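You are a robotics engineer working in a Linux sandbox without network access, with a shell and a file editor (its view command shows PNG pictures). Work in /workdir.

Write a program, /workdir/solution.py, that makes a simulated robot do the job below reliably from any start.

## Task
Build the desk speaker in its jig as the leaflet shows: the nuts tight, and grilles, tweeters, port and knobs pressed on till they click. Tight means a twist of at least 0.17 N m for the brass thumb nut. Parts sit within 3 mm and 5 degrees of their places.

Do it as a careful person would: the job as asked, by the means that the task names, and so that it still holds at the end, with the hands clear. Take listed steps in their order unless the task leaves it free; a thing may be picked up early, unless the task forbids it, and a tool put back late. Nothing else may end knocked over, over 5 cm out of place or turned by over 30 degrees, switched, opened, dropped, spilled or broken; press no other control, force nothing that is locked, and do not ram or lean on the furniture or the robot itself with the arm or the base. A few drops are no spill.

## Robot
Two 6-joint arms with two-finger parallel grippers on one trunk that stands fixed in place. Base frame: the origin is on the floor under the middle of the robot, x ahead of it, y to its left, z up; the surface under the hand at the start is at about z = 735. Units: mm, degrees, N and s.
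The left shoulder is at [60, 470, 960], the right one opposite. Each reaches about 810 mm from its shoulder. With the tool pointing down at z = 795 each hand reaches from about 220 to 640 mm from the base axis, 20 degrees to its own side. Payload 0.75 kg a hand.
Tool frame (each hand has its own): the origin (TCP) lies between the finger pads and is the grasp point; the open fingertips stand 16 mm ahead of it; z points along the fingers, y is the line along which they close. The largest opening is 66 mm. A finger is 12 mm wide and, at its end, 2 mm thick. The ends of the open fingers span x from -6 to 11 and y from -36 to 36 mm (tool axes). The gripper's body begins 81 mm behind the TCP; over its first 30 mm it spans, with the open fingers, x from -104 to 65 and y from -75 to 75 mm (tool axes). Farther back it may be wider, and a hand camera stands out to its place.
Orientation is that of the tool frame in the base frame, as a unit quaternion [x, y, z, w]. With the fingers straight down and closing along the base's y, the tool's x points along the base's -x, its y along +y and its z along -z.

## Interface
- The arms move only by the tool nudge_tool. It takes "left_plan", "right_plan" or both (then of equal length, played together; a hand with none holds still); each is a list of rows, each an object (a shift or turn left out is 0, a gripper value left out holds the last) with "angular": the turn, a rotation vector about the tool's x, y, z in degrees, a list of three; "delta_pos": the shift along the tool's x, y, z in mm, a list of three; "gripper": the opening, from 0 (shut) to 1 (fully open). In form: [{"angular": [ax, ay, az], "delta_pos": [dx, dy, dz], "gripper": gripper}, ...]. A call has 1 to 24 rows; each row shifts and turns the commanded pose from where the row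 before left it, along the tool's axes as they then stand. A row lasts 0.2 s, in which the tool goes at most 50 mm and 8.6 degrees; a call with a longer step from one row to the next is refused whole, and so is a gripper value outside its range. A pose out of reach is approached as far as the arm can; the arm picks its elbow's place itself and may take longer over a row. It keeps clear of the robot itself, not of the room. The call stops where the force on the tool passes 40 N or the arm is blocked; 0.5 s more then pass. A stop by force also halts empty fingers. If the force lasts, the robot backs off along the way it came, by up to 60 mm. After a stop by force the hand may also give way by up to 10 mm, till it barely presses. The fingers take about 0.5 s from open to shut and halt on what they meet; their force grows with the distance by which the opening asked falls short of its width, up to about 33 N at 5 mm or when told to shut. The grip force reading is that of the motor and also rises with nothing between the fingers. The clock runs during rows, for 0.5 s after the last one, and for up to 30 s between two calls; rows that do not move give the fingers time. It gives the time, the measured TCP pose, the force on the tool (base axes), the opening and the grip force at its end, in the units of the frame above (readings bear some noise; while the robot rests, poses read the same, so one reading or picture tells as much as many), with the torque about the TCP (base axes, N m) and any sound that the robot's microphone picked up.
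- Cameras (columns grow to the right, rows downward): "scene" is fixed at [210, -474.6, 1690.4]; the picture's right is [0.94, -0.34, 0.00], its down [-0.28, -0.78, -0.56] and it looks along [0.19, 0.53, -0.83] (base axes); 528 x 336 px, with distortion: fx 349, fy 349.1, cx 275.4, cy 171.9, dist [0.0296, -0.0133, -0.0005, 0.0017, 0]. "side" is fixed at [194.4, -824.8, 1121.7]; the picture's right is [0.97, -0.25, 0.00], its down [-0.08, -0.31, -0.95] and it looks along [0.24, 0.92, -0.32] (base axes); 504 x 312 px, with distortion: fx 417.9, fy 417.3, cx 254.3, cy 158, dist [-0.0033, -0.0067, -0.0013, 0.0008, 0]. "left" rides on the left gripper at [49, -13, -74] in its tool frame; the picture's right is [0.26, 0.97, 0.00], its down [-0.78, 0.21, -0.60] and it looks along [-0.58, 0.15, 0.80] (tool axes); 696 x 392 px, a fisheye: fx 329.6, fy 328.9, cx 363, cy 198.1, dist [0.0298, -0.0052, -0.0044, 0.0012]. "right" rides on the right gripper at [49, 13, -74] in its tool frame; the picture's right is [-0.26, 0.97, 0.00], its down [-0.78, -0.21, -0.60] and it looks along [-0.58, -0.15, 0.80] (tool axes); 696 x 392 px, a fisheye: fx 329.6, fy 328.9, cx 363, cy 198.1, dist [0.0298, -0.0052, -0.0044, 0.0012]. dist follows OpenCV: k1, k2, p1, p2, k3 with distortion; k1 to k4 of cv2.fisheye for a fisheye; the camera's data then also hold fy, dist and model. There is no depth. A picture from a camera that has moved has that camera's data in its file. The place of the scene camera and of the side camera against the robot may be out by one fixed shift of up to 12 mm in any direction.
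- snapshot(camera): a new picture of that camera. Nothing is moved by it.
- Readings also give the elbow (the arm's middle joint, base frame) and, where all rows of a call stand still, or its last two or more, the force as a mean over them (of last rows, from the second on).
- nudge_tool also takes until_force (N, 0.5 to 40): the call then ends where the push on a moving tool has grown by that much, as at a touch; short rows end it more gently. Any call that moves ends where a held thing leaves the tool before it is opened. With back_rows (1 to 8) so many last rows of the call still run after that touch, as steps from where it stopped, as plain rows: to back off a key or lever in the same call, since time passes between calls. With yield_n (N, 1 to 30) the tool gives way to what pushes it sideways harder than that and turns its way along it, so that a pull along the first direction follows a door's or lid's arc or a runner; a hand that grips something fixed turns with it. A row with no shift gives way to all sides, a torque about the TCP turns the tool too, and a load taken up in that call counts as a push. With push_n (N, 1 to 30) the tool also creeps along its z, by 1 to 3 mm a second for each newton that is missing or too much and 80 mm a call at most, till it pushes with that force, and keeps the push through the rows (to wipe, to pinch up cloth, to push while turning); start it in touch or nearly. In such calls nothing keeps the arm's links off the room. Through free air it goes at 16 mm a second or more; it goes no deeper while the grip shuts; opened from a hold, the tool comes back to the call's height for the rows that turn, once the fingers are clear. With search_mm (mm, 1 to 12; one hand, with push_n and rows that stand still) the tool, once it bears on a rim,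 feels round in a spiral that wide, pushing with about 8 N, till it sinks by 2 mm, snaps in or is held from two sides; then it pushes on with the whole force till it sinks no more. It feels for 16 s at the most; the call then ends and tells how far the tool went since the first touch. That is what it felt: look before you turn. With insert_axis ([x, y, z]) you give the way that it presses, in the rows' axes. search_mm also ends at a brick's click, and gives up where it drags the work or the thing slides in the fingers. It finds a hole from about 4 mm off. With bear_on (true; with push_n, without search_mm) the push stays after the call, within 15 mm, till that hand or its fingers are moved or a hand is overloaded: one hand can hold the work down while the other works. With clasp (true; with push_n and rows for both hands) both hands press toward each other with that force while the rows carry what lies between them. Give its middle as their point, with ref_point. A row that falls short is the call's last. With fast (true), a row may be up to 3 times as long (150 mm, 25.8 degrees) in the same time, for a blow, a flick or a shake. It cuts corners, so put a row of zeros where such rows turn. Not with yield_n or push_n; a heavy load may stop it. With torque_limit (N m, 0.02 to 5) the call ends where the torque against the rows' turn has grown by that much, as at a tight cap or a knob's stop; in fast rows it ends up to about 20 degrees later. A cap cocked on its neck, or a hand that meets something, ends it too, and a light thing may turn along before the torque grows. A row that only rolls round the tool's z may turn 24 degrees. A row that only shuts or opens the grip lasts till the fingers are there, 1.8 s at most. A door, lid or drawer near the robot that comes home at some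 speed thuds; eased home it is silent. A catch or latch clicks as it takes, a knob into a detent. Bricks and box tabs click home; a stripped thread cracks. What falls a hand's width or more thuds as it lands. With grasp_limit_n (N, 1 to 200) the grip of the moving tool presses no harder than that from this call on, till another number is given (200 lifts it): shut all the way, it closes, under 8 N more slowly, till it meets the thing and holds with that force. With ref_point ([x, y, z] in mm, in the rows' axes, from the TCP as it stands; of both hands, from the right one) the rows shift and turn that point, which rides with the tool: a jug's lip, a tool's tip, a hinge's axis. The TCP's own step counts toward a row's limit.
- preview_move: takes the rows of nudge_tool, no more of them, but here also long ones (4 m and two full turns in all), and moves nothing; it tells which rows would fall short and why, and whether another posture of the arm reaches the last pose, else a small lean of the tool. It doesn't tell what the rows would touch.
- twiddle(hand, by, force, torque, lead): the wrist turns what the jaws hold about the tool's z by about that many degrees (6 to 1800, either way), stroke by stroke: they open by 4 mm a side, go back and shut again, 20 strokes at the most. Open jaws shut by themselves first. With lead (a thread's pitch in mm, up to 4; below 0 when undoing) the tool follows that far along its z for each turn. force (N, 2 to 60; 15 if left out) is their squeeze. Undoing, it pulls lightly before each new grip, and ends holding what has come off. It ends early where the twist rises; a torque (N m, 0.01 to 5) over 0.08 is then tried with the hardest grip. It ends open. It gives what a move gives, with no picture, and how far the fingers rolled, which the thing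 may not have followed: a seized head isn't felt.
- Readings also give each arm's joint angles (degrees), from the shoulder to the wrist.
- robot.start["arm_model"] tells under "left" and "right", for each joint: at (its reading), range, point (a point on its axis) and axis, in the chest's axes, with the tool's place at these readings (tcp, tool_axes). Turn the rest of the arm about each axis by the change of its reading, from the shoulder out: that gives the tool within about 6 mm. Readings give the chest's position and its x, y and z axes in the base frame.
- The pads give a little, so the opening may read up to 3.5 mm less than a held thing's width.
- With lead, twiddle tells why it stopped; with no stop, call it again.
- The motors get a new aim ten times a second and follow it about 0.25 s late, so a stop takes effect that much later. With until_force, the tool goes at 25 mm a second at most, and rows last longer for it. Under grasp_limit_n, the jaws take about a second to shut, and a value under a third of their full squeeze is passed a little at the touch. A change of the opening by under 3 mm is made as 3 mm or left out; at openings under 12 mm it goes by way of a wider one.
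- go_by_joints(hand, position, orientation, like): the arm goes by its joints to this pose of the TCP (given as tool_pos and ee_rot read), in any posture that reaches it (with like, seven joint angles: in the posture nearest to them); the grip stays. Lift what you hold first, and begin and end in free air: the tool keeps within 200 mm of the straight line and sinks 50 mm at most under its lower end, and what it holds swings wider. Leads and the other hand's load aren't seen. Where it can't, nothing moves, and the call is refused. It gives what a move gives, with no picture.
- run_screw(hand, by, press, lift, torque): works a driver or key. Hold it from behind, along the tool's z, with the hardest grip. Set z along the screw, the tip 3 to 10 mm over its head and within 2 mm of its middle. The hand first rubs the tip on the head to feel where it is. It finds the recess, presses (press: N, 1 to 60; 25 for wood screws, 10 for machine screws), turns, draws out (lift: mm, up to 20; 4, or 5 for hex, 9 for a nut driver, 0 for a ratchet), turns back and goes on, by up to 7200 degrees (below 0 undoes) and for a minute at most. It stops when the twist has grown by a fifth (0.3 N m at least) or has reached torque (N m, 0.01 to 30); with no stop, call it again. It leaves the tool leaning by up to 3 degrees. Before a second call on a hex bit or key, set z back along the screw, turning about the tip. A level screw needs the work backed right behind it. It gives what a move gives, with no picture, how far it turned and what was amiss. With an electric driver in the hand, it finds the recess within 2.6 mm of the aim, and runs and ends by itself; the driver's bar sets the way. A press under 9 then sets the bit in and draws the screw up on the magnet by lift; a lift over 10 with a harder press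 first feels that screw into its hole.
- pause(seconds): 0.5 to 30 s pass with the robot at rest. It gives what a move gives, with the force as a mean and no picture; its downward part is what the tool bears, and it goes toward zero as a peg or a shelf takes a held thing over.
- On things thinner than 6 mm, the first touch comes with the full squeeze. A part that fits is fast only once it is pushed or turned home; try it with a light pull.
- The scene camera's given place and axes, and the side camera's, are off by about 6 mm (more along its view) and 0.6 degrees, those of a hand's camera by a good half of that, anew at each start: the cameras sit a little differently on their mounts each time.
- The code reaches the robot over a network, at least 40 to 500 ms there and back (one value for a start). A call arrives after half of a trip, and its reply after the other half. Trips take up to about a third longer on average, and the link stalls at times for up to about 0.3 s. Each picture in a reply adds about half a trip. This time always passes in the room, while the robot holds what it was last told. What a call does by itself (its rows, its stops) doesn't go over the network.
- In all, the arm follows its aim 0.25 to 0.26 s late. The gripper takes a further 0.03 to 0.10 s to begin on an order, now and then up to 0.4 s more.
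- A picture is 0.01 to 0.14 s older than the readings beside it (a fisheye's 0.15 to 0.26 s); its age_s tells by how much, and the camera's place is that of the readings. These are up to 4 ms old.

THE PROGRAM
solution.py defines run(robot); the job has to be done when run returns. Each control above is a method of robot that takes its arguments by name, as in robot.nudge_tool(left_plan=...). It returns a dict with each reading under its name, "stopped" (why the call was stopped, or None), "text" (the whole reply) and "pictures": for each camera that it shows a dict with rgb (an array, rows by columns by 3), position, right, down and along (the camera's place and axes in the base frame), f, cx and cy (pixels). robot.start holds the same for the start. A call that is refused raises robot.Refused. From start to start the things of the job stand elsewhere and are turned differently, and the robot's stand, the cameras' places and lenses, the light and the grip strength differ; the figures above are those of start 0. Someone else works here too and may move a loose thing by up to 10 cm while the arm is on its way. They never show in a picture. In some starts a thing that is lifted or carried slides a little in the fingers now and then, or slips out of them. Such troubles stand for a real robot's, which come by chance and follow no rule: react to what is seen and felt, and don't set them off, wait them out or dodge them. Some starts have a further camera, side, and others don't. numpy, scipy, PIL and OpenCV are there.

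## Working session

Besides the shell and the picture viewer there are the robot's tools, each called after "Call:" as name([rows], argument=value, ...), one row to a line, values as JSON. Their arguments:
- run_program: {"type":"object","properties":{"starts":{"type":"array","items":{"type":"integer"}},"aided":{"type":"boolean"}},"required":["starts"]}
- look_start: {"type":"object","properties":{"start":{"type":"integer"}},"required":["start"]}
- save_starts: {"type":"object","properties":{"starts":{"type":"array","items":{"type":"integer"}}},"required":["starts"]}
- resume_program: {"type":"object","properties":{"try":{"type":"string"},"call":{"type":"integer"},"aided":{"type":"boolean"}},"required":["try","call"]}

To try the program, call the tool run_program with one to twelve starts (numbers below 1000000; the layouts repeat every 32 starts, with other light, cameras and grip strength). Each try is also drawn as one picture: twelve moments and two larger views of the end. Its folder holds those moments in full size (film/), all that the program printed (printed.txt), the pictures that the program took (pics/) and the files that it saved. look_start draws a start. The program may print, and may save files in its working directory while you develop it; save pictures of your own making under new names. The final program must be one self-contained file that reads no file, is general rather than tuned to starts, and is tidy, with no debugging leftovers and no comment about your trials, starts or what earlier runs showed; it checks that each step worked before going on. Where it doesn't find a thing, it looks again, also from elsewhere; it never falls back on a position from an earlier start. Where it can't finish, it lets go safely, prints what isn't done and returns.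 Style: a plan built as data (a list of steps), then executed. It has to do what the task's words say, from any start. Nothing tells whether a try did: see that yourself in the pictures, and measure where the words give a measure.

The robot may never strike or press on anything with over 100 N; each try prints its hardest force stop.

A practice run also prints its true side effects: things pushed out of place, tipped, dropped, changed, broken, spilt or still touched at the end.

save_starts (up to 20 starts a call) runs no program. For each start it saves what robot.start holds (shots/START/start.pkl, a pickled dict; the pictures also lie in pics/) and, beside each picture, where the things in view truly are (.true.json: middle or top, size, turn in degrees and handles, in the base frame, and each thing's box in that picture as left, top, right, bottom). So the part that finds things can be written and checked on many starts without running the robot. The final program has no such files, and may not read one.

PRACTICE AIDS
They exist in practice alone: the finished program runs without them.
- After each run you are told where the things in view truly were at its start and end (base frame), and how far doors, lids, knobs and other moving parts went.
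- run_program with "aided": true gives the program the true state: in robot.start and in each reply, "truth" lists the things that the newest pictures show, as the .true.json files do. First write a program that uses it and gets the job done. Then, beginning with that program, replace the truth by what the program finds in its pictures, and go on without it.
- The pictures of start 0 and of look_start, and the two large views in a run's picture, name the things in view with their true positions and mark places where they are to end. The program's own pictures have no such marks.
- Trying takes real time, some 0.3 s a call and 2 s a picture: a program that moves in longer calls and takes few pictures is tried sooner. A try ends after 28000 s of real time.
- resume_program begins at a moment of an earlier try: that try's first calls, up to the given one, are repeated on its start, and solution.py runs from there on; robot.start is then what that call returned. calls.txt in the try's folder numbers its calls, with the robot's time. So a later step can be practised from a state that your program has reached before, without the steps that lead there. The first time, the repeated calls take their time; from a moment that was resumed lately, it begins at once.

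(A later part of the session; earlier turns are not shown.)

```bash
cd /workdir; ls runs | grep 014; for s in 5 19 26; do echo == $s; python tmp/ct.py 014_start$s; done
```

```text
014_start12
014_start13
014_start16
014_start17
014_start19
014_start21
014_start23
014_start24
014_start26
014_start27
014_start5
014_start7
== 5
 |18 lacking []|
18 31s battery 14.0 set_down left 0 0 [393.1 128.3 735.0] -32.9 [340.3 80.0 735.0] -120.0 sight(q0.56 1.3 -0.8 0.1 0) shut36.3 f4/3 f-1/0 f-4/0
31 88s battery 8.7 lay_in left 28 0 [341.9 78.1 735.0] -120.1 [504.3 30.5 743.1] -85.7 sight(q0.70 -1.1 3.4 0.6 0.1) shut36.3 L L f9/10 f6/3 f2/3 |46 corner in [-0.3 -0.5 2.6 -0.2 -0.0 0.2]| dip(-1.0 -1.4 2.3) f-2/-1 seat(q0.55 -0.8 -0.1 0.3 1.1 1.6 0.2)
53 122s amplifier 15.0 set_down left 0 0 [344.5 -1.7 735.0] 5.2 [340.3 120.0 735.0] -60.0 sight(q0.59 0 0.1 0.2 -0.1) shut46.9 f4/3 f-2/1
65 149s amplifier 9.6 lay_in left -30 0 [341.6 119.0 735.0] -60.3 [561.3 30.9 743.1] -179.5 sight(q0.72 -1.6 1.6 -0.3 -0.2) shut46.9 held(0.77 -0.1 0.1 -2.4 0.1 0.2 -0.1) L L f9/10 f6/7 f2/4 f-1/1 f-2/1 seat(q0.61 0.3 0.5 0 0.2 -0.2 0)
86 187s divider 4.1 slide_in left 28 0 [596.1 288.8 740.0] -89.5 [530.6 -11.3 743.1] 0.4 sight(q0.77 -0.2 0.1 -0.2 -0.1) shut4.8 L L L L f63/63 f59/60 f55/56 f51/51 f50/51 |108 corner in [18.6 -0.5 50.2 0.6 -0.3 2.6]| dip(7.8 11.1 52.4) f48/53 |110 catches [0, 1]| f4/11 p9/-0.8 |117 squared [3.0 1.0 9.8 -1.7 0.4 1.6]| held(0.94 0.6 0.3 5.9 0.3 -9.9 0.2) L L f64/68 f54/60 |128 catches [1, 1]| f4/5 f1/4 p9/-0.5 |136 squared [0.6 2.0 2.8 -1.6 0.9 1.7]| held(0.93 0.2 -0.1 -0.8 0.3 -10.0 0.1) L L L f61/64 f59/56 f51/53 f50/51 |149 corner in [0.4 0.1 51.0 -0.2 -0.2 0.2]| dip(-7.7 10.4 60.9) f56/60 |151 catches [1, 2]| f4/4 f-0/3 p9/-0.5 |159 squared [1.1 0.7 2.5 -1.9 0.8 1.7]| held(0.94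 0.4 -0.1 -0.8 0.4 -10.0 0.1) L L f61/56 f51/54 f50/52 |170 corner in [-2.0 0.0 51.9 -0.0 -0.0 0.0]| dip(-8.3 7.2 61.4) f57/61 |172 catches [1, 3]| f4/5 f0/4 p9/-0.6 |180 squared [1.3 -0.4 2.8 -2.0 0.8 1.7]| held(0.96 0 -0.1 -0.2 0.4 -10.2 0) L L f62/62 f57/56 f52/50 f50/50 |191 corner in [-0.5 0.0 49.7 -0.0 -0.0 -0.1]| dip(-11.8 5.9 60.2) f56/61 |193 catches [1, 4]| f4/4 f-0/3 p9/-0.6 |201 squared [1.0 0.7 1.6 -1.7 1.0 1.9]| held(0.87 0.3 -0.8 -3.8 0 -8.4 0.1) f29/28 f23/24 f19/19 f14/15 f11/11 f6/6 f1/3 f-1/2 |218 TROUBLE divider it does not go in|
218 415s divider 4.1 slide_in left 28 0 [595.8 289.2 740.0] -89.7 [530.6 -11.3 743.1] 0.4 sight(q0.79 0.2 0.2 0.1 0) shut4.8 L L f61/61 f56/54 f50/49 |233 corner in [0.3 -0.0 49.2 0.0 0.0 -0.0]| dip(-1.5 -0.3 51.1) f47/48 f43/43 f39/38 f33/30 f16/17 f8/7 f3/2 f-2/0 |242 slide from 0.3| seat(q0.90 0.1 -0.5 0.4 0.5 0.5 0)
245 461s divider 4.3 slide_in left 16 0 [640.1 289.2 740.0] -89.5 [530.0 72.7 743.1] 0.4 sight(q0.71 -0.2 0.1 0.2 0) shut4.9 L L f61/62 f58/58 f54/54 f50/51 |261 corner in [0.7 -0.1 50.7 0.1 -0.1 -0.1]| dip(-0.6 0.4 50.3) f46/47 f42/43 f38/38 f34/34 f20/21 f8/7 f3/3 f-2/-2 f-2/-2 |271 slide from -1.9| seat(q0.92 -0.7 0 0.2 0.2 -0.3 -0.1)
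274 512s pad 9.8 set_down left 0 0 [600.2 396.6 735.0] 11.2 [340.3 80.0 735.0] -90.0 sight(q0.90 0.5 -0.1 -1.0 0.4) shut40.6 f4/3 f-1/-1 f-4/-1
288 542s pad 4.7 lay_in right 16 0 [340.7 78.9 735.0] 89.4 [531.0 -53.8 743.1] -0.1 sight(q0.73 2.4 -2.1 -1.7 -0.4) shut40.5 held(0.54 0.2 -0.1 4.7 -0.2 -1.5 1.0) L f50/49 f44/40 f26/24 f10/10 f5/4 f-1/-1 f-2/-1 seat(q0.87 -1.7 -0.3 -0.6 -0.8 -0.3 1.1)
312 586s pad 2.6 lay_in left 0 0 [608.9 475.4 735.0] 7.6 [529.6 115.2 743.1] 0.4 sight(q0.90 -0.1 0.2 0.1 1.7) shut41.0 held(0.62 -1.6 0 -0.9 0.2 -2.0 -0.2) L f54/53 f49/45 f40/38 f24/23 f9/6 f1/0 f-2/-4 seat(q0.66 -1.9 0.8 -2.6 1.6 -1.4 0.8)
== 19
 |18 lacking []|
18 35s battery 17.9 lay_in left -30 0 [368.0 318.1 735.0] -104.3 [504.9 78.4 743.1] 94.1 sight(q0.58 0.9 1.2 2.9 -0.2) shut36.4 L L f10/13 f2/5 f2/4 |37 corner in [1.2 2.2 3.6 -0.4 0.1 0.1]| dip(2.2 0.6 4.7) f0/2 f-2/0 seat(q0.69 0.6 0.3 0.2 2.6 0 -0.2)
43 122s amplifier 8.0 set_down left 0 0 [389.7 156.3 735.0] -46.3 [340.9 0.0 735.0] -90.0 sight(q0.04 4.4 -21.6 1.3 -4.9) |46 LOST amplifier it is not where it was| |49 look for amplifier [389.7 156.3 735.0] True [427.8 96.2 735.3]|
49 135s amplifier 58.3 lay_in left 24 0 [427.8 96.2 735.3] -105.0 [561.9 78.5 743.1] 0.1 sight(q0.66 2.0 1.4 -0.8 1.3) |53 SAID nudge_tool stopped in row 10 (left hand): the force on the tool passed its limit at 54 N (the readings are from after the stop); the commanded po| |54 LOST amplifier the fingers came down on something| |58 look for amplifier [429.8 97.9 734.9] True [428.0 96.1 735.1]|
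58 157s amplifier 58.3 lay_in left 24 0 [428.0 96.1 735.1] -104.6 [561.9 78.5 743.1] 0.1 sight(q0.65 1.6 0.6 -0.9 1.1) |62 SAID nudge_tool stopped in row 10 (left hand): the force on the tool passed its limit at 48 N (the readings are from after the stop); the commanded po| |63 LOST amplifier the fingers came down on something| |67 look for amplifier [429.6 97.0 734.6] True [427.9 96.1 735.1]|
67 178s amplifier 58.3 lay_in left 24 0 [427.9 96.1 735.1] -104.4 [561.9 78.5 743.1] 0.1 sight(q0.67 1.5 0.8 -1.0 0.7) |71 SAID nudge_tool stopped in row 10 (left hand): the force on the tool passed its limit at 51 N (the readings are from after the stop); the commanded po| |72 LOST amplifier the fingers came down on something| |76 look for amplifier [429.5 97.1 734.5] True [428.0 96.2 735.1]|
76 200s amplifier 58.3 lay_in left 24 0 [428.0 96.2 735.1] -104.5 [561.9 78.5 743.1] 0.1 sight(q0.65 1.6 0.7 -0.9 1.0) |80 SAID nudge_tool stopped in row 10 (left hand): the force on the tool passed its limit at 56 N (the readings are from after the stop); the commanded po| |81 LOST amplifier the fingers came down on something| |85 look for amplifier [429.6 97.2 734.5] True [427.9 96.2 735.1]|
85 221s divider 2.5 slide_in left 16 0 [599.2 335.7 740.0] -89.9 [531.0 36.4 743.1] 0.1 sight(q0.94 -0.3 0.8 0.5 0.2) shut5.0 held(0.96 -0.3 0.9 4.4 1.1 1.2 0.1) L f63/63 f58/57 f53/53 f50/51 |99 corner in [1.0 -0.0 50.5 0.0 -0.1 0.0]| dip(-0.5 1.9 49.2) f45/46 f41/40 f35/32 f18/19 f8/8 f4/4 f-0/3 |107 slide from 3.0| seat(q0.81 0 0.1 -0.2 0.5 -0.2 0.1)
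110 274s divider 3.7 slide_in left 8 0 [643.2 335.7 740.0] -89.9 [530.8 120.4 743.1] 0.1 sight(q0.94 0 0.5 1.0 0.1) shut4.7 L f64/64 f59/59 f55/56 f51/50 f50/49 |125 corner in [0.0 -0.0 49.3 0.1 0.0 -0.1]| dip(-0.8 -0.3 50.2) f46/44 f39/40 f35/35 f21/21 f8/9 f5/6 f2/2 f-2/-2 |134 slide from -1.5| seat(q0.72 -0.4 0 0.2 0.2 -0.4 0)
137 331s pad 13.1 set_down left 0 0 [611.1 442.2 735.0] 4.0 [340.9 40.0 735.0] -60.0 sight(q0.87 -2.5 3.9 0.8 0.5) shut40.0 held(0.89 -0.9 -0.3 -4.7 -0.3 -0.7 0) f5/6 f1/1 f-4/-2
151 365s pad 8.1 lay_in right 24 0 [341.6 39.7 735.0] 119.0 [531.1 -6.0 743.1] -0.7 sight(q0.67 3.3 -4.2 -1.4 0) shut42.5 held(0.53 -0.3 0 2.9 0.1 0.2 0.7) L L L L f52/46 f41/39 f25/20 f8/8 f4/3 f-1/3 seat(q0.96 0.6 3.0 0 -0.4 -0.1 1.5) |182 TROUBLE pad it sits askew|
182 428s pad 13.1 set_down left 0 0 [608.3 527.1 735.0] 25.4 [340.9 40.0 735.0] -60.0 sight(q0.78 -0.5 -0.6 0.9 0.3) shut41.0 f4/4 f-0/-1 f-4/-2
198 468s pad 8.1 lay_in right 24 0 [341.2 40.2 735.0] 119.1 [531.1 -6.0 743.1] -0.7 sight(q0.71 3.2 -4.3 -1.3 -0.1) shut41.8 held(0.52 -0.1 0 2.6 0 0.5 0.2) L f50/48 f43/44 f40/40 f26/22 f8/11 f6/7 f3/5 seat(q0.46 -4.3 0.4 27.0 1.0 -7.5 1.7) |224 TROUBLE pad it sits askew|
224 523s pad 8.7 lay_in right 24 0 [528.6 -5.2 770.2] 1.0 [531.1 -6.0 743.1] -0.7 sight(q0.50 -2.8 1.0 -0.1 -0.1) |229 SAID nudge_tool stopped in row 5 (right hand): the force on the tool passed its limit at 47 N (the readings are from after the stop); the commanded po| |231 LOST pad the fingers came down on something| |235 look for pad [525.6 -4.2 770.2] False [427.9 96.2 735.1]| |238 look for pad [525.6 -4.2 770.2] False [427.9 96.2 735.1]| |242 look for pad [580.9 78.4 734.3] False [427.9 96.2 735.1]| |246 look for pad [580.9 -141.6 734.3] False [427.9 96.2 735.1]| |250 look for pad [380.9 78.4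 734.3] False [427.9 96.2 735.1]| |254 look for pad [380.9 -141.6 734.3] False [427.9 96.2 735.1]| |258 look for pad [580.9 298.4 734.3] False [427.9 96.2 735.1]| |261 look for pad [380.9 298.4 734.3] False [427.9 96.2 735.1]| |265 look for pad [580.9 -361.6 734.3] False [427.9 96.2 735.1]| |268 look for pad [380.9 -361.6 734.3] False [427.9 96.2 735.1]| |272 look for pad [580.9 518.4 734.3] False [427.9 96.2 735.1]| |275 look for pad [380.9 518.4 734.3] False [427.9 96.2 735.1]|
275 630s pad 51.0 set_down right 24 0 [531.7 -3.1 743.1] 0.8 [340.9 40.0 735.0] 119.1 sight(q0.36 22.3 4.5 5.4 -1.4) |282 LOST pad the fingers came down on something| |287 look for pad [561.7 1.5 743.1] True [542.3 75.3 743.2]|
287 660s pad 9.7 lay_in left 16 0 [542.3 75.3 743.2] -89.9 [530.7 162.9 743.1] 0.1 sight(q0.26 5.9 -0.1 1.1 -1.1) shut0.7 |293 LOST pad the fingers missed it| |296 look for pad [548.4 74.3 743.2] True [552.6 -20.8 742.9]|
296 684s pad 65.6 set_down right 28 0 [552.6 -20.8 742.9] -0.3 [340.9 40.0 735.0] 120.0 sight(q0.20 5.9 11.3 1.8 0.4) |300 LOST pad it is not where it was| |303 look for pad [552.6 -20.8 742.9] False [427.9 96.2 735.1]| |306 look for pad [552.6 -20.8 742.9] False [427.9 96.2 735.1]| |310 look for pad [580.9 78.4 734.3] False [427.9 96.2 735.1]| |314 look for pad [580.9 -141.6 734.3] False [427.9 96.2 735.1]| |318 look for pad [380.9 78.4 734.3] False [427.9 96.2 735.1]| |322 look for pad [380.9 -141.6 734.3] False [427.9 96.2 735.1]| |326 look for pad [580.9 298.4 734.3] False [427.9 96.2 735.1]| |330 look for pad [580.9 -361.6 734.3] False [427.9 96.2 735.1]| |334 look for pad [380.9 298.4 734.3] False [427.9 96.2 735.1]| |338 look for pad [380.9 -361.6 734.3] False [427.9 96.2 735.1]| |342 look for pad [580.9 518.4 734.3] False [427.9 96.2 735.1]| |345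 look for pad [380.9 518.4 734.3] False [427.9 96.2 735.1]|
== 26
 |18 lacking []|
18 33s battery 15.0 set_down left 0 0 [344.8 316.9 735.0] -41.5 [339.7 60.0 735.0] -120.0 sight(q0.57 2.8 -0.1 -0.4 -0.3) |24 LOST battery the fingers came down on something| |27 look for battery [347.6 316.8 734.8] True [341.8 344.5 734.2]|
27 82s battery 15.2 set_down left 0 0 [341.8 344.5 734.2] -42.8 [339.7 60.0 735.0] -120.0 sight(q0.58 0.3 -0.3 0.2 -0.1) shut36.2 held(0.66 1.1 0.1 3.4 0.1 1.2 -0.2) f4/4 f-0/1 f-3/0
40 109s battery 8.6 lay_in left 28 0 [340.5 58.3 735.0] -119.7 [503.7 30.2 743.1] -86.6 sight(q0.71 0.5 -0.2 0.9 -0.1) shut36.2 L held(0.73 -0.1 0 -0.4 3.6 -0.2 -1.3) L L f10/9 f5/5 f2/4 |57 corner in [-0.2 -0.3 3.5 -0.3 0.0 0.2]| dip(-1.6 -0.5 4.6) f0/2 f-2/0 seat(q0.72 0.6 1.9 0.3 -0.1 0.4 -0.2)
65 152s amplifier 6.9 lay_in left 32 0 [373.6 -13.4 735.0] -29.5 [560.7 29.8 743.1] -0.4 sight(q0.61 3.9 0.5 -1.4 -0.1) shut47.0 held(0.47 0.5 0.1 -2.0 -0.2 -0.3 0) L L f9/11 f6/5 f0/1 f-2/1 seat(q0.55 -1.1 -0.7 1.0 0.2 -1.8 0.2)
85 192s divider 18.5 slide_in left 28 0 [599.3 284.6 740.0] -90.4 [529.4 -12.0 743.1] -0.4 sight(q0.88 0.1 0.7 0.1 0) shut4.9 L f66/66 f61/62 f57/56 f51/52 f50/51 |100 corner in [0.1 0.0 51.3 -0.0 -0.0 0.0]| dip(-1.6 -0.1 49.4) f45/43 f39/38 f34/34 f19/19 f8/11 |106 slide from 11.2| seat(q0.75 -0.5 -0.3 0.3 0.3 -0.1 -0.3)
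109 242s divider 5.2 slide_in left 16 0 [643.3 284.2 740.0] -90.4 [530.0 72.0 743.1] -0.4 sight(q0.79 0.7 1.0 0.3 0.1) shut4.9 held(0.80 2.5 -0.6 2.5 -0.4 3.5 1.2) L L f62/61 f57/56 f52/52 f50/49 |125 corner in [-0.4 -0.0 49.4 0.0 0.1 -0.1]| dip(-0.5 -0.3 52.0) f48/49 f45/45 f41/42 f37/40 |130 slide from 39.9| seat(q0.38 0 -0.5 -23.4 0.1 1.6 -0.1) |133 TROUBLE divider it sits askew|
133 291s divider 29.2 slide_in left 8 0 [529.2 71.5 719.7] -0.5 [530.0 72.0 743.1] -0.4 sight(q0.48 3.3 8.8 3.1 1.9) shut4.9 held(0.57 5.9 0.7 3.3 -1.8 -4.0 0.4) L L f63/63 f59/59 f55/53 f50/49 |149 corner in [0.3 -0.0 48.7 0.0 0.1 0.1]| dip(-3.8 -1.3 49.0) f44/46 f41/38 f33/33 f19/26 |154 slide from 26.1| seat(q0.25 0 -0.2 -9.5 0.1 -0.8 0) |157 TROUBLE divider it sits askew|
157 335s divider 1.9 slide_in left 8 0 [530.4 71.8 733.6] -0.4 [530.0 72.0 743.1] -0.4 sight(q0.19 14.8 -8.1 0.8 -0.4) |159 LOST divider it is not where it was| |162 look for divider [530.4 71.8 733.6] False [503.7 30.2 743.1]| |165 look for divider [530.4 71.8 733.6] False [503.7 30.2 743.1]| |168 look for divider [579.7 30.0 734.3] False [503.7 30.2 743.1]| |171 look for divider [379.7 30.0 734.3] False [503.7 30.2 743.1]| |174 look for divider [579.7 250.0 734.3] True [449.1 154.0 735.4]|
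174 366s divider 3.8 slide_in left 16 0 [449.1 154.0 735.4] -89.3 [530.0 72.0 743.1] -0.4 sight(q0.27 -11.1 -13.2 0.1 -0.7) shut0.0 |180 LOST divider the fingers missed it| |183 look for divider [438.1 140.8 735.4] True [383.5 273.7 738.4]|
183 386s divider 0.4 slide_in left 0 0 [383.5 273.7 738.4] -90.2 [530.0 72.0 743.1] -0.4 sight(q0.37 2.0 6.5 -4.3 0) shut0.0 |189 LOST divider the fingers missed it| |192 look for divider [384.1 282.3 738.4] False [503.7 30.2 743.1]| |195 look for divider [384.1 282.3 738.4] True [291.7 368.2 734.9]|
195 412s pad 9.6 set_down left 0 0 [587.9 416.2 735.0] 1.5 [339.7 40.0 735.0] -90.0 sight(q0.89 0 0.3 -1.0 -0.2) shut40.5 held(0.94 0.7 0 5.1 0.1 1.1 0.1) f4/3 f-1/-0 f-4/-1
209 444s pad 4.5 lay_in right 16 0 [340.6 38.4 735.0] 89.3 [529.1 -54.5 743.1] -0.9 sight(q0.81 -3.0 -1.3 -1.8 -0.3) shut39.7 held(0.56 -0.5 -0.1 2.2 0 0.7 0.1) L L f51/52 f48/46 f42/41 f27/26 f12/11 f7/5 f0/-2 f-2/-2 seat(q0.79 0.3 0.8 -0.8 0.2 -0.2 -0.1)
236 497s pad 1.7 lay_in left 8 0 [640.9 480.7 735.0] 0.2 [530.3 114.5 743.1] -0.4 sight(q0.87 -1.9 -0.3 -0.9 -0.4) shut39.4 L f50/49 f44/43 f38/39 f25/24 f10/10 f5/3 f-1/-2 f-2/-3 seat(q0.64 1.4 2.6 -3.3 1.1 -1.8 1.4) |261 TROUBLE pad it sits askew|
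261 547s pad 5.5 lay_in left 8 0 [532.1 117.5 739.8] 0.6 [530.3 114.5 743.1] -0.7 sight(q0.76 -0.7 -1.1 1.8 -0.2) |268 LOST pad the fingers came down on something| |271 look for pad [532.7 116.7 739.8] True [531.8 116.5 742.6]|
271 564s pad 5.2 lay_in left 8 0 [531.8 116.5 742.6] -0.0 [530.3 114.5 743.1] -0.7 sight(q0.73 -0.6 -0.5 -0.2 0.7) |277 LOST pad the fingers came down on something| |280 look for pad [531.0 115.9 742.6] True [531.6 116.5 742.7]|
280 582s pad 5.1 lay_in left 8 0 [531.6 116.5 742.7] -0.1 [530.3 114.5 743.1] -0.7 sight(q0.76 -0.1 -0.3 -0.6 0.8) |286 LOST pad the fingers came down on something| |289 look for pad [531.2 116.1 742.7] True [531.7 116.3 742.4]|
289 599s pad 5.3 lay_in left 8 0 [531.7 116.3 742.4] -0.1 [530.3 114.5 743.1] -0.7 sight(q0.73 -0.5 -0.5 0.2 0.6) |295 LOST pad the fingers came down on something| |298 look for pad [531.3 115.9 742.4] True [531.6 116.4 742.6]|
```

```bash
cd /workdir; for s in 7 12 16 23 24 27; do echo == $s; python tmp/ct.py 014_start$s | cut -c1-700; done
```

```text
== 7
 |18 lacking []|
18 34s battery 2.3 lay_in left 8 0 [354.7 114.1 735.0] -2.7 [460.7 78.1 743.1] -88.9 sight(q0.47 -0.2 -0.2 0.7 0.1) shut36.1 L L f8/9 f4/0 f2/1 |34 corner in [-0.0 -0.0 1.0 0.0 0.2 0.1]| dip(0.3 1.1 1.5) f-2/-2 seat(q0.66 0.2 1.2 1.0 1.6 3.2 0.2)
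40 110s amplifier 7.7 set_down left 0 0 [293.4 323.0 735.0] -55.8 [296.7 -40.0 735.0] -90.0 sight(q0.69 1.0 -0.7 0.9 0.2) shut47.1 f4/4 f-0/-0 f-4/-1
53 141s amplifier 2.3 lay_in left 20 0 [297.6 -41.8 735.0] -90.0 [517.7 78.1 743.1] -0.0 sight(q0.62 -0.5 -1.4 0.1 0) shut47.1 L L f9/8 f3/3 f-2/0 f-2/0 seat(q0.60 -0.3 -0.6 1.2 0.2 -0.8 0.1)
72 180s divider 0.7 slide_in left 0 0 [554.9 335.6 740.0] -90.0 [486.7 36.1 743.1] -0.0 sight(q0.84 -0.7 -0.2 1.6 0) shut4.9 held(0.96 1.6 1.0 5.2 0.8 4.5 0.4) L L f62/62 f57/62 f53/55 f50/51 f50/51 |90 corner in [-1.5 -0.1 50.7 0.1 -0.2 0.2]| dip(-0.3 1.7 49.9) f45/45 f40/41 f37/36 f22/28 |95 slide from 28.0| seat(q0.54 -4.0 -0.1 36.2 0.2 -6.6 -1.1) |98 TROUBLE divider it sits askew|
98 232s divider 0.9 slide_in left 0 0 [486.1 36.2 779.5] -1.0 [486.7 36.1 743.1] -0.0 sight(q0.60 4.7 1.8 -2.8 0) shut4.9 held(0.87 -0.9 0.3 0.6 0.5 3.3 0.5) L L f62/61 f57/57 f53/50 f50/50 |114 corner in [-0.3 -0.0 50.0 0.1 0.1 -0.0]| dip(-0.5 -0.7 50.6) f46/47 f42/40 f35/34 f20/20 f8/8 f3/1 f-2/-2 |122 slide from -1.9| seat(q0.93 -0.3 0 1.0 0.2 -0.3 -0.1)
125 280s divider 0.6 slide_in left 0 0 [598.9 335.5 740.0] -90.0 [486.7 120.1 743.1] -0.0 sight(q0.84 -0.7 0.2 1.2 0) shut4.9 L L f61/60 f55/55 f51/51 f50/49 |141 corner in [-0.6 -0.0 48.7 0.0 0.0 -0.0]| dip(-0.4 -0.4 50.0) f45/46 f42/46 |144 catches [0, 1]| f4/4 f-0/0 f-2/-3 p9/-0.2 |153 squared [-0.5 -0.1 -3.5 -0.0 0.0 -0.0]| L f64/63 f58/57 f52/52 f50/48 |162 corner in [-0.5 -0.2 48.2 0.2 0.1 -0.2]| dip(-1.1 0.9 51.2) f47/46 f42/42 f37/38 f33/34 f20/22 f8/11 |169 slide from 11.4| seat(q0.76 -0.4 0.1 17.0 1.0 -2.7 -0.2) |172 TROUBLE divider it sits askew|
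172 371s divider 0.3 slide_in left 0 0 [487.7 120.7 760.1] -0.2 [486.7 120.1 743.1] -0.0 sight(q0.69 -0.6 1.8 0.5 0.1) shut4.9 L f64/61 f56/56 f52/52 f50/52 |186 corner in [0.5 -0.0 51.8 0.1 -0.0 -0.2]| dip(-0.6 0.7 50.3) f46/47 f42/42 f37/37 f23/24 f10/10 f6/7 f2/2 f-2/-2 |195 slide from -1.9| seat(q0.85 -0.8 0 0.6 0.4 -0.4 -0.1)
198 418s pad 10.1 set_down left 0 0 [577.4 438.8 735.0] 7.5 [296.7 80.0 735.0] -90.0 sight(q0.21 -4.1 14.2 5.3 -0.5) |200 LOST pad it is not where it was| |203 look for pad [577.4 438.8 735.0] True [549.3 451.2 735.7]|
203 431s pad 10.5 set_down left 0 0 [549.3 451.2 735.7] 6.6 [296.7 80.0 735.0] -90.0 sight(q0.85 -0.1 0.3 0.1 0.1) shut40.8 f4/4 f-1/-0 f-4/-3
217 463s pad 4.8 lay_in right 16 0 [296.8 80.0 735.0] 89.3 [486.7 -6.4 743.1] -0.5 sight(q0.73 -1.0 -6.0 -2.0 -0.7) shut42.2 held(0.55 -1.9 -0.1 2.9 -0.1 0.2 0.3) L held(0.55 -1.7 -0.2 3.5 -0.3 -2.2 0.9) L L f50/49 f45/44 f40/37 f23/22 f9/9 f4/3 f-2/-3 f-2/-1 seat(q0.85 -0.1 0.9 -0.6 -0.8 1.3 0.8)
246 519s pad 2.3 lay_in left 0 0 [557.3 512.4 735.0] -8.6 [486.8 162.6 743.1] -0.0 sight(q0.80 -2.5 9.1 1.0 -0.3) shut41.1 held(0.72 1.0 0.2 -3.9 -0.1 -5.8 -0.2) L L f51/51 f47/46 f41/41 f27/28 f14/14 f8/7 f2/1 f-2/-4 seat(q0.59 -1.7 -0.8 -2.3 2.8 1.0 0.5)
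== 12
 |18 lacking []|
18 31s battery 8.4 set_down right 0 0 [398.2 -191.4 735.0] 23.1 [294.6 -100.0 735.0] 90.0 sight(q0.59 0.3 -0.1 -0.1 0.1) shut36.3 f4/4 f-0/1 f-4/-0
32 84s battery 3.1 lay_in left 20 0 [295.7 -98.6 735.0] -89.8 [458.6 23.6 743.1] -88.0 sight(q0.52 0.6 -0.5 -2.7 -0.1) shut36.3 L L f7/6 f2/0 |48 corner in [-0.0 -0.0 0.1 -0.1 0.1 0.2]| dip(1.1 0.8 3.0) f-1/-1 f-2/-1 seat(q0.59 0.2 1.5 0.4 0.3 4.2 -0.1)
56 128s amplifier 5.9 lay_in left -20 0 [306.0 299.6 735.0] -6.0 [515.6 22.9 743.1] 179.2 sight(q0.56 0.7 -0.1 -0.4 0.3) shut46.8 L L f8/8 f4/4 f-1/1 f-2/1 seat(q0.72 0.2 -0.5 -0.2 0.1 -0.1 -0.1)
77 170s divider 3.0 slide_in left 16 0 [556.2 279.6 740.0] -91.0 [484.1 -18.7 743.1] -0.7 sight(q0.93 -0.7 1.5 1.2 0.3) shut4.7 L f63/59 f54/56 f51/50 f50/48 |91 corner in [1.4 -0.2 48.2 0.2 -0.0 -0.0]| dip(-1.0 0.2 50.7) f46/51 |93 catches [0, 1]| f4/4 f-1/-1 f-2/-1 p9/-0.3 |102 squared [0.4 -0.7 -1.4 -0.8 0.4 0.4]| L f63/63 f59/57 f53/53 f50/48 |111 corner in [-0.7 -0.3 47.8 0.3 0.2 0.0]| dip(-0.5 0.8 53.5) f49/54 |113 catches [0, 2]| f4/4 f-1/-1 f-2/-1 p9/-0.6 |122 squared [-0.6 -0.0 -2.0 -0.7 0.2 0.6]| L f65/63 f59/58 f54/54 f50/52 |131 corner in [0.0 0.1 51.8 -0.1 -0.0 -0.1]| dip(-0.4 -1.5 55.6) f51/55 |133 catches [0, 3]| f4/4 f-0/-1 f-2/-2 p9/-0.2 |142 squared [-0.4 -1.2 -2.5 -0.6 0.8
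186 355s divider 0.6 slide_in left 0 0 [600.2 278.7 740.0] -91.0 [485.2 65.3 743.1] -0.7 sight(q0.89 -0.8 1.6 1.3 0.5) shut4.7 L f64/62 f57/57 f52/52 f50/50 |200 corner in [0.0 -0.0 50.1 0.0 -0.0 -0.0]| dip(-0.7 0.8 51.5) f47/48 f44/44 f39/40 f35/35 f21/21 f8/8 f3/4 f-1/-1 f-2/-3 |210 slide from -2.8| seat(q0.89 -0.4 0.1 0.2 0.2 -0.1 0)
213 405s pad 8.7 set_down left 0 0 [588.6 381.3 735.0] 6.6 [294.6 60.0 735.0] -90.0 sight(q0.88 0 2.2 0.5 0.3) shut40.9 f4/3 f-1/-1 f-4/-3
227 435s pad 2.9 lay_in right 0 0 [294.9 59.7 735.0] 89.9 [483.5 -61.2 743.1] -0.7 sight(q0.76 -2.3 -2.3 -1.3 -0.8) shut40.0 held(0.62 -3.3 -0.2 -3.3 0 -0.4 -0.1) L L L f49/48 f43/45 f40/35 f21/21 f8/6 f1/-1 f-2/-2 seat(q0.76 0.2 1.2 -0.4 -1.6 0 -0.1)
253 481s pad 3.6 lay_in left 8 0 [590.3 462.3 735.0] -12.4 [485.7 107.8 743.1] -0.4 sight(q0.75 -0.4 7.4 1.0 0.2) shut39.1 L f55/55 f50/52 f47/44 f40/41 f27/26 f12/9 f5/5 f0/-0 f-2/-0 seat(q0.65 -0.5 -0.5 -2.9 1.5 -1.4 0.4)
== 16
 |18 lacking []|
18 32s battery 3.0 lay_in right 8 0 [356.4 42.3 735.0] -6.1 [453.2 -72.7 743.1] 88.5 sight(q0.60 0 0.2 -0.1 0.1) shut36.2 L L f8/7 f3/3 f2/4 |33 corner in [0.6 0.9 3.9 0.3 0.0 0.0]| dip(0 1.3 1.4) f-2/-1 seat(q0.68 0.8 0.2 0.2 -2.1 0.3 -0.3)
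38 102s amplifier 4.8 lay_in right -10 0 [335.4 -34.8 735.0] 74.3 [510.2 -73.1 743.1] 179.5 sight(q0.60 -0.5 1.0 -1.0 -0.6) shut46.8 L L f8/12 f5/3 f-2/1 f-2/0 seat(q0.64 0.3 0.4 -1.1 0.2 0.1 0.3)
58 141s divider 10.6 slide_in left 20 0 [549.1 183.6 740.0] -90.5 [479.5 -30.9 743.1] -0.4 sight(q0.90 -2.7 2.0 0.3 0.2) shut4.8 held(0.84 -0.8 0.4 2.8 0.6 0.6 0.9) L held(0.82 0 0.1 2.0 0.1 0 0.3) L L f61/59 f54/53 f50/56 f50/50 |79 corner in [1.3 0.0 50.3 -0.1 -0.0 0.0]| dip(2.1 2.0 51.3) f47/51 |81 catches [0, 1]| f4/4 f-0/-1 f-2/-3 p9/-1.3 |90 squared [-0.7 0.4 -4.8 -0.6 0.8 0.7]| L f63/62 f57/58 f53/51 f50/48 |99 corner in [0.1 -0.2 48.1 0.2 -0.0 0.1]| dip(1.2 2.0 49.7) f45/48 |101 catches [0, 2]| f4/4 f-1/-3 f-2/-3 p9/-3.1 |110 squared [-2.2 0.4 -6.6 -0.2 1.4 0.5]| L f62/62 f57/54 f50/50 |118 corner in [0.8 -0.2 49.6 0.2 -0.0 0.0]| dip(1.3 2.6 49.8) f45/44 f39/41 f37/37 f33/36 |123 sli
126 267s divider 1.3 slide_in right 8 0 [479.0 -30.4 743.5] -0.3 [478.9 -114.9 743.1] -0.4 sight(q0.69 -2.5 0.5 1.3 -0.2) shut4.8 L L f60/59 f54/54 f50/49 |142 corner in [-0.1 0.0 49.1 -0.0 0.1 -0.0]| dip(0.7 -0.9 50.0) f45/46 f41/42 f37/37 f33/33 f19/18 f8/8 f3/3 f-2/-2 f-2/-2 |152 slide from -1.9| seat(q0.63 -0.6 -0.1 0.9 0 -0.1 0)
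155 323s divider 4.1 slide_in left 20 0 [593.1 183.1 740.0] -90.5 [479.5 -30.9 743.1] -0.4 sight(q0.92 -2.0 1.7 -0.1 0.2) shut4.8 held(0.94 2.3 1.1 11.8 0.3 6.9 0) L L f64/61 f57/52 f50/49 |171 corner in [0.0 -0.5 49.5 0.5 0.1 0.0]| dip(-2.9 -2.2 50.7) f46/51 |173 catches [0, 1]| f4/4 f-0/3 p9/-12.6 |181 squared [-8.6 1.3 -11.0 -0.2 2.1 0.7]| L L L f63/61 f56/56 f52/52 f50/49 |194 corner in [-0.6 -0.1 49.3 0.1 0.0 -0.2]| dip(-3.5 -2.8 52.5) f48/52 |196 catches [0, 2]| f4/4 f-0/-1 f-2/-3 p9/-6.4 |205 squared [-4.6 0.7 -10.3 -0.4 1.9 1.0]| L f65/64 f59/60 f55/53 f50/52 |214 corner in [0.5 -0.2 52.3 0.2 -0.0 0.0]| dip(-1.8 -1.5 52.8) f48/53 |216 catches [0, 3]| f4/5 f0/0 f-2/-3 p9/-5.4 |225 squ
281 547s divider 4.1 slide_in left 20 0 [591.1 184.9 740.0] -90.4 [479.5 -30.9 743.1] -0.4 sight(q0.92 -0.9 -0.6 0.2 0) shut4.8 L L f64/61 f57/57 f53/52 f50/50 |297 corner in [0.4 -0.1 49.6 0.1 0.0 -0.0]| dip(0.7 1.6 52.9) f48/53 |299 catches [0, 1]| f4/3 f-1/-1 f-2/-1 p9/-0.1 |308 squared [-1.5 0.0 -1.4 -1.1 1.0 0.7]| held(0.90 1.3 0.1 2.3 0.9 0.1 0.5) L f62/62 f57/57 f53/54 f50/50 |317 corner in [0.2 -0.1 50.0 0.1 -0.0 0.1]| dip(0.9 1.2 51.4) f47/47 f43/43 f38/44 |321 catches [0, 2]| f4/4 f-1/-1 f-2/-1 p9/-1.2 |330 squared [0.4 2.2 -3.1 -1.2 1.5 1.5]| held(0.92 0 0.4 1.8 1.1 -2.4 0) L L f61/62 f57/58 f54/54 f50/48 |341 corner in [-0.3 -0.0 47.4 0.0 -0.1 0.1]| dip(0.6 2.2 49.9) f45/48 f43/4
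370 700s pad 7.6 set_down left 0 0 [546.4 286.9 735.0] 6.2 [289.2 40.0 735.0] -90.0 sight(q0.78 -2.6 7.2 0.1 -0.4) shut39.6 f4/2 f-3/-0 f-4/-2
385 734s pad 2.5 lay_in right 0 0 [289.9 39.1 735.0] 90.1 [478.5 -157.4 743.1] -0.4 sight(q0.54 0.3 -5.2 -0.2 -0.3) shut42.0 L f52/51 f46/46 f41/42 f38/36 f23/21 f8/8 f3/3 f-2/-3 f-2/-3 seat(q0.72 2.3 -0.5 -0.5 -0.6 -0.7 0.5) |409 TROUBLE pad it sits askew|
409 782s pad 7.5 set_down left 0 0 [545.0 383.3 735.0] -15.1 [289.2 40.0 735.0] -90.0 sight(q0.84 -2.5 1.4 0.5 0.9) shut42.0 held(0.87 -0.9 -0.1 5.0 -0.1 0.7 -0.3) f4/4 f-1/0 f-4/-1
424 814s pad 2.5 lay_in right 0 0 [289.2 39.4 735.0] 90.3 [478.5 -157.4 743.1] -0.4 sight(q0.56 0.4 -4.9 -0.4 -0.2) shut41.0 L f52/52 f47/46 f41/41 f27/26 f12/13
== 23
 |18 lacking []|
18 32s divider 0.7 slide_in left 0 0 [494.0 346.0 740.0] -88.8 [431.6 43.9 743.1] 1.1 sight(q0.85 -0.8 0.7 2.0 0) shut4.9 held(0.92 -1.0 1.2 4.5 1.1 0.9 0.5) |33 pivot test 4.0 0.1| |34 pivot test 2.0 0.7| |35 pivot test 0.0 -0.5| |36 pivot test -2.0 0.2| |37 pivot test -4.0 -2.4| |38 pivot test -6.0 -0.4| |39 pivot test -8.0 0.7| |40 pivot test -10.0 0.7| |41 pivot test -12.0 2.6| f4/5 f0/0 f-2/-1 p9/-5.4 |51 squared [-1.6 1.1 -7.2 0.1 0.7 0.2]| L f68/67 f63/61 f56/56 f52/52 f50/50 |61 corner in [0.4 -0.0 50.1 0.1 -0.1 0.1]| dip(-1.3 1.0 49.6) f45/47 f42/44 f39/38 f34/36 f21/22 f8/10 f5/8 |69 slide from 7.8| seat(q0.59 -0.1 0.2 0.3 0.4 -0.5 0)
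72 158s divider 0.7 slide_in left 0 0 [538.0 346.9 740.0] -88.8 [429.9 127.9 743.1] 1.1 sight(q0.82 -0.7 0.5 1.4 0) shut4.9 held(0.91 -0.3 0.5 2.2 0.8 0.8 0.9) |86 pivot test 4.0 0.4| |87 pivot test 2.0 0.1| |88 pivot test 0.0 0.3| |89 pivot test -2.0 0.8| |90 pivot test -4.0 0.8| |91 pivot test -6.0 2.4| |92 pivot test -8.0 2.1| |93 pivot test -10.0 1.6| |94 pivot test -12.0 0.7| held(0.95 0.4 0.2 1.2 0.3 -5.2 -0.1) f4/4 f-0/-1 f-2/-2 p9/-1.0 |104 squared [0.2 0.6 -2.5 -0.1 0.2 0.2]| held(0.97 -0.4 0.3 0.4 1.2 -2.4 0.5) L L f63/62 f58/59 f54/54 f50/51 |115 corner in [-0.1 -0.1 51.2 0.1 -0.0 -0.0]| dip(-1.8 -0.7 50.0) f46/46 f41/40 f36/35 f21/21 f8/10 f5/5 f1/1 f-2/-1 |124 slide from -0.8| s
127 253s pad 6.0 lay_in left 8 0 [502.3 461.1 735.0] -14.4 [432.5 1.4 743.1] 1.1 sight(q0.73 -2.1 3.1 1.9 0.2) shut40.6 L f55/54 f49/49 f45/40 f26/24 f10/7 f3/2 f-2/-5 seat(q0.66 -0.9 0 0.7 0.1 0.5 0.5)
149 296s pad 2.4 lay_in left 0 0 [510.0 539.5 735.0] 6.4 [429.0 170.4 743.1] 1.1 sight(q0.75 -3.8 8.7 2.4 -1.1) shut42.7 held(0.54 1.2 0 -2.9 0 -1.0 0.1) L f57/57 f53/53 f48/48 f43/43 f39/39 f25/24 f10/10 f6/6 f2/2 f-2/-2 seat(q0.70 2.5 -0.8 -2.5 1.2 -2.8 0.5) |174 TROUBLE pad it sits askew|
174 343s pad 35.5 lay_in left 0 0 [432.2 169.8 740.6] 1.6 [429.0 170.4 743.1] 1.1 sight(q0.63 -1.3 2.3 0.1 0.3) |179 LOST pad the fingers came down on something| |182 look for pad [430.9 172.1 740.6] True [429.3 171.9 743.1]|
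182 357s pad 32.7 lay_in left 8 0 [429.3 171.9 743.1] 1.4 [429.0 170.4 743.1] 1.4 sight(q0.61 0.3 -0.6 -1.2 0.4) |188 LOST pad the fingers came down on something| |191 look for pad [429.0 171.3 743.1] True [430.0 171.4 742.2]|
191 374s pad 29.4 lay_in left 0 0 [430.0 171.4 742.2] 0.9 [429.0 170.4 743.1] 1.1 sight(q0.72 0.1 -0.5 0.3 0.5) |196 LOST pad the fingers came down on something| |199 look for pad [430.2 170.9 742.2] True [429.8 171.4 742.4]|
199 389s pad 29.1 lay_in left 0 0 [429.8 171.4 742.4] 1.1 [429.0 170.4 743.1] 1.1 sight(q0.71 -0.2 -0.6 -0.4 0.6) |204 LOST pad the fingers came down on something| |207 look for pad [429.4 170.8 742.4] True [429.7 171.2 742.4]|
== 24
 |18 lacking []|
18 32s battery 4.7 lay_in left 16 0 [329.0 390.3 735.0] 109.4 [504.5 125.9 743.1] -88.3 sight(q0.61 -0.5 0.2 -0.5 0) shut36.3 held(0.69 2.0 0.3 0.8 -0.2 2.0 -0.3) L L f9/8 f4/5 f2/-0 |35 corner in [-0.2 -0.3 -0.2 0.0 0.3 -0.0]| dip(0 -0.5 2.8) f-2/-1 f-2/-1 seat(q0.53 0.3 0.4 -0.5 1.8 0.5 0)
43 113s amplifier 5.8 lay_in left 8 0 [401.4 128.2 735.0] -116.9 [561.5 125.4 743.1] -0.4 sight(q0.76 -0.1 -3.2 0.4 0.4) shut47.0 L held(0.43 5.3 -0.3 5.9 0 -0.4 -0.6) L held(0.59 -3.8 0.3 8.2 -0.3 8.4 -0.2) L L f10/10 f6/6 f2/2 f-2/-0 seat(q0.58 -0.6 0.3 1.5 -0.2 -0.3 -0.2)
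67 156s divider 0.7 slide_in left 0 0 [600.1 381.2 740.0] -90.4 [530.2 83.7 743.1] -0.4 sight(q0.86 -0.4 0.1 0.5 -0.1) shut4.8 held(0.91 -0.8 1.0 6.8 0.7 5.7 0.3) L L f61/61 f56/58 f54/53 f50/50 |83 corner in [-0.6 -0.1 50.1 0.1 -0.0 -0.2]| dip(0.3 0.7 50.3) f46/45 f41/40 f36/36 f22/21 f8/8 f4/4 f-0/-2 f-2/-2 |92 slide from -1.8| seat(q0.81 -0.1 -0.1 0.2 0.2 0.1 0)
95 207s divider 2.8 slide_in left 0 0 [644.1 380.9 740.0] -90.4 [530.9 167.7 743.1] -0.4 sight(q0.88 -0.3 0.1 0.3 0) shut4.8 held(0.94 -0.1 0.3 1.6 0.4 2.2 0.5) L L f61/62 f58/56 f52/52 f50/50 |111 corner in [-0.0 -0.1 50.4 0.2 0.0 0.0]| dip(-0.7 -0.3 50.3) f46/45 f41/40 f35/35 f21/20 f8/9 f4/5 f0/-1 f-2/-2 |120 slide from -2.2| seat(q0.80 -0.5 0 0.3 0.2 -0.5 -0.1)
123 259s pad 7.7 lay_in left 24 0 [593.9 578.1 735.0] -32.0 [529.8 41.2 743.1] -1.3 sight(q0.81 0.1 0.9 -1.5 0.1) shut39.6 L f49/51 f47/47 f42/42 f28/26 f12/10 f6/3 f-1/-3 f-2/-2 seat(q0.91 2.7 1.2 -0.5 0.2 0.3 -0.1) |146 TROUBLE pad it sits askew|
146 304s pad 8.1 lay_in left 24 0 [602.8 496.1 735.0] 0.7 [529.8 41.2 743.1] -1.3 sight(q0.73 0.7 -1.0 -1.2 0.6) shut41.1 L f49/48 f44/44 f39/35 f21/19 f8/9 f5/7 f-1/5 seat(q0.41 0 -0.5 0 0.1 0 0.6)
171 350s pad 45.9 lay_in left 16 0 [532.4 42.5 742.6] -0.6 [531.2 210.2 743.1] -0.4 sight(q0.61 -0.5 -1.5 29.1 0) |178 LOST pad the fingers came down on something| |181 look for pad [565.0 44.0 742.6] False [529.8 41.2 743.1]| |184 look for pad [565.0 44.0 742.6] False [529.8 41.2 743.1]| |187 look for pad [580.5 125.7 734.3] False [529.8 41.2 743.1]| |191 look for pad [580.5 -94.3 734.3] False [529.8 41.2 743.1]| |195 look for pad [380.5 125.7 734.3] False [529.8 41.2 743.1]| |199 look for pad [380.5 -94.3 734.3] False [529.8 41.2 743.1]| |203 look for pad [580.5 345.7 734.3] False [529.8 41.2 743.1]| |206 look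 for pad [380.5 345.7 734.3] False [529.8 41.2 743.1]| |210 look for pad [580.5 -
== 27
 |18 lacking []|
18 34s battery 11.6 set_down left 0 0 [289.2 280.7 735.0] -53.8 [287.8 120.0 735.0] -60.0 sight(q0.68 -0.1 0.4 -1.2 -0.1) shut36.2 f4/4 f-1/-0 f-4/-1
33 96s battery 4.8 lay_in right 28 0 [288.2 119.3 735.0] 120.0 [451.8 -16.8 743.1] 86.6 sight(q0.69 1.3 -4.0 -1.5 -0.3) shut36.2 L L L f9/10 f5/4 f2/3 |53 corner in [0.2 0.4 3.2 0.3 0.0 0.0]| dip(2.9 1.5 4.5) f0/4 f-2/0 seat(q0.55 -0.6 -1.5 0.6 -1.2 1.3 -0.1)
62 152s amplifier 9.0 set_down left 0 0 [337.2 -16.2 735.0] 24.8 [287.8 -20.0 735.0] -60.0 sight(q0.62 1.4 -0.8 -0.1 0.1) shut47.2 held(0.72 0.3 0.1 -2.3 0.3 -0.6 0.3) f4/3 f-2/2
75 188s amplifier 3.4 lay_in right 24 0 [289.0 -21.3 735.0] 120.0 [508.8 -16.4 743.1] 0.3 sight(q0.52 0.4 -3.1 -2.6 -0.2) shut47.2 L L f11/11 f6/5 f1/1 f-2/1 seat(q0.58 -0.3 0.6 1.0 -0.2 -1.1 0)
98 238s divider 6.4 slide_in left 40 0 [588.2 240.7 740.0] -89.6 [478.1 -58.6 743.1] 0.3 sight(q0.70 -1.8 -0.8 -0.8 0) shut5.0 L f63/65 f61/59 f54/51 f50/50 |113 corner in [-0.1 0.1 50.3 -0.1 -0.0 -0.2]| dip(-1.0 0.3 49.1) f45/42 f37/39 f34/34 f20/19 f8/7 f2/2 f-2/1 |121 slide from 0.5| seat(q0.56 -0.1 -0.5 0.2 0.4 0.1 -0.1)
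124 296s divider 0.5 slide_in left 0 0 [544.2 240.4 740.0] -89.6 [477.6 25.4 743.1] 0.3 sight(q0.94 -1.5 -0.3 1.2 -0.1) shut5.0 L f62/63 f59/54 f50/49 |137 corner in [-0.5 -0.1 48.8 0.1 0.0 -0.0]| dip(-1.0 -0.1 51.0) f47/50 |139 catches [0, 1]| f4/4 f-1/-1 f-2/-1 p9/0.1 |148 squared [1.3 -0.1 -0.6 -0.3 -0.2 -0.0]| L f61/59 f55/52 f50/48 |156 corner in [-0.7 -0.2 47.5 0.2 0.0 -0.2]| dip(-1.8 -1.3 52.3) f48/43 f38/35 f21/19 f8/11 |161 slide from 10.6| seat(q0.97 -0.8 0 0.9 0.1 -0.3 0)
164 376s pad 7.5 set_down left 0 0 [553.6 345.8 735.0] 3.6 [287.8 -20.0 735.0] -90.0 sight(q0.86 -3.2 7.3 0.2 -1.7) shut42.6 f4/4 f-1/0 f-4/0
178 408s pad 2.4 lay_in right 0 0 [288.2 -20.4 735.0] 90.0 [478.4 -101.1 743.1] 0.3 sight(q0.77 -0.2 -5.2 -1.4 -0.4) shut42.2 held(0.59 -2.5 -0.1 0.2 0.1 -0.1 0) L f49/47 f42/41 f27/24 f10/8 f4/2 f-2/-3 seat(q0.74 -0.7 0.5 -0.3 -1.9 -0.1 -0.8)
199 454s pad 2.9 lay_in left 0 0 [576.8 420.5 735.0] 3.6 [477.3 67.9 743.1] 0.3 sight(q0.80 -0.6 -0.3 0 0.1) shut43.0 held(0.55 -1.0 0.1 -2.5 0 -0.3 0.1) L f54/54 f50/46 f42/40 f26/25 f11/9 f5/4 f-1/-3 f-2/-2 seat(q0.75 2.3 -2.7 -2.2 0.6 -1.8 0.2) |221 TROUBLE pad it sits askew|
221 500s pad 39.5 lay_in left 0 0 [480.0 65.3 740.9] 0.5 [477.3 67.9 743.1] 0.3 sight(q0.82 -0.4 0.6 1.0 0.1) |226 LOST pad the fingers came down on something| |229 look for pad [480.0 65.9 740.9] True [478.8 65.6 742.9]|
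229 515s pad 35.7 lay_in left 0 0 [478.8 65.6 742.9] 0.2 [477.3 67.9 743.1] 0.3 sight(q0.80 0.5 0 -0.5 0.8) |234 LOST pad the fingers came down on something| |237 look for pad [479.1 65.6 742.9] True [478.7 65.7 742.9]|
237 532s pad 33.0 lay_in left 0 0 [478.7 65.7 742.9] 0.2 [477.3 67.9 743.1] 0.3 sight(q0.81 0.4 0.1 -0.4 0.6) |242 LOST pad the fingers came down on something| |245 look for pad [479.0 65.8 742.9] True [478.7 66.0 742.7]|
245 549s pad 31.3 lay_in left 0 0 [478.7 66.0 742.7] 0.2 [477.3 67.9 743.1] 0.3 sight(q0.84 0.3 -0.3 0 0.7) |250 LOST pad the fingers came down on something| |253 look for pad [478.9 65.7 742.7] True [478.8 65.4 742.9]|
```

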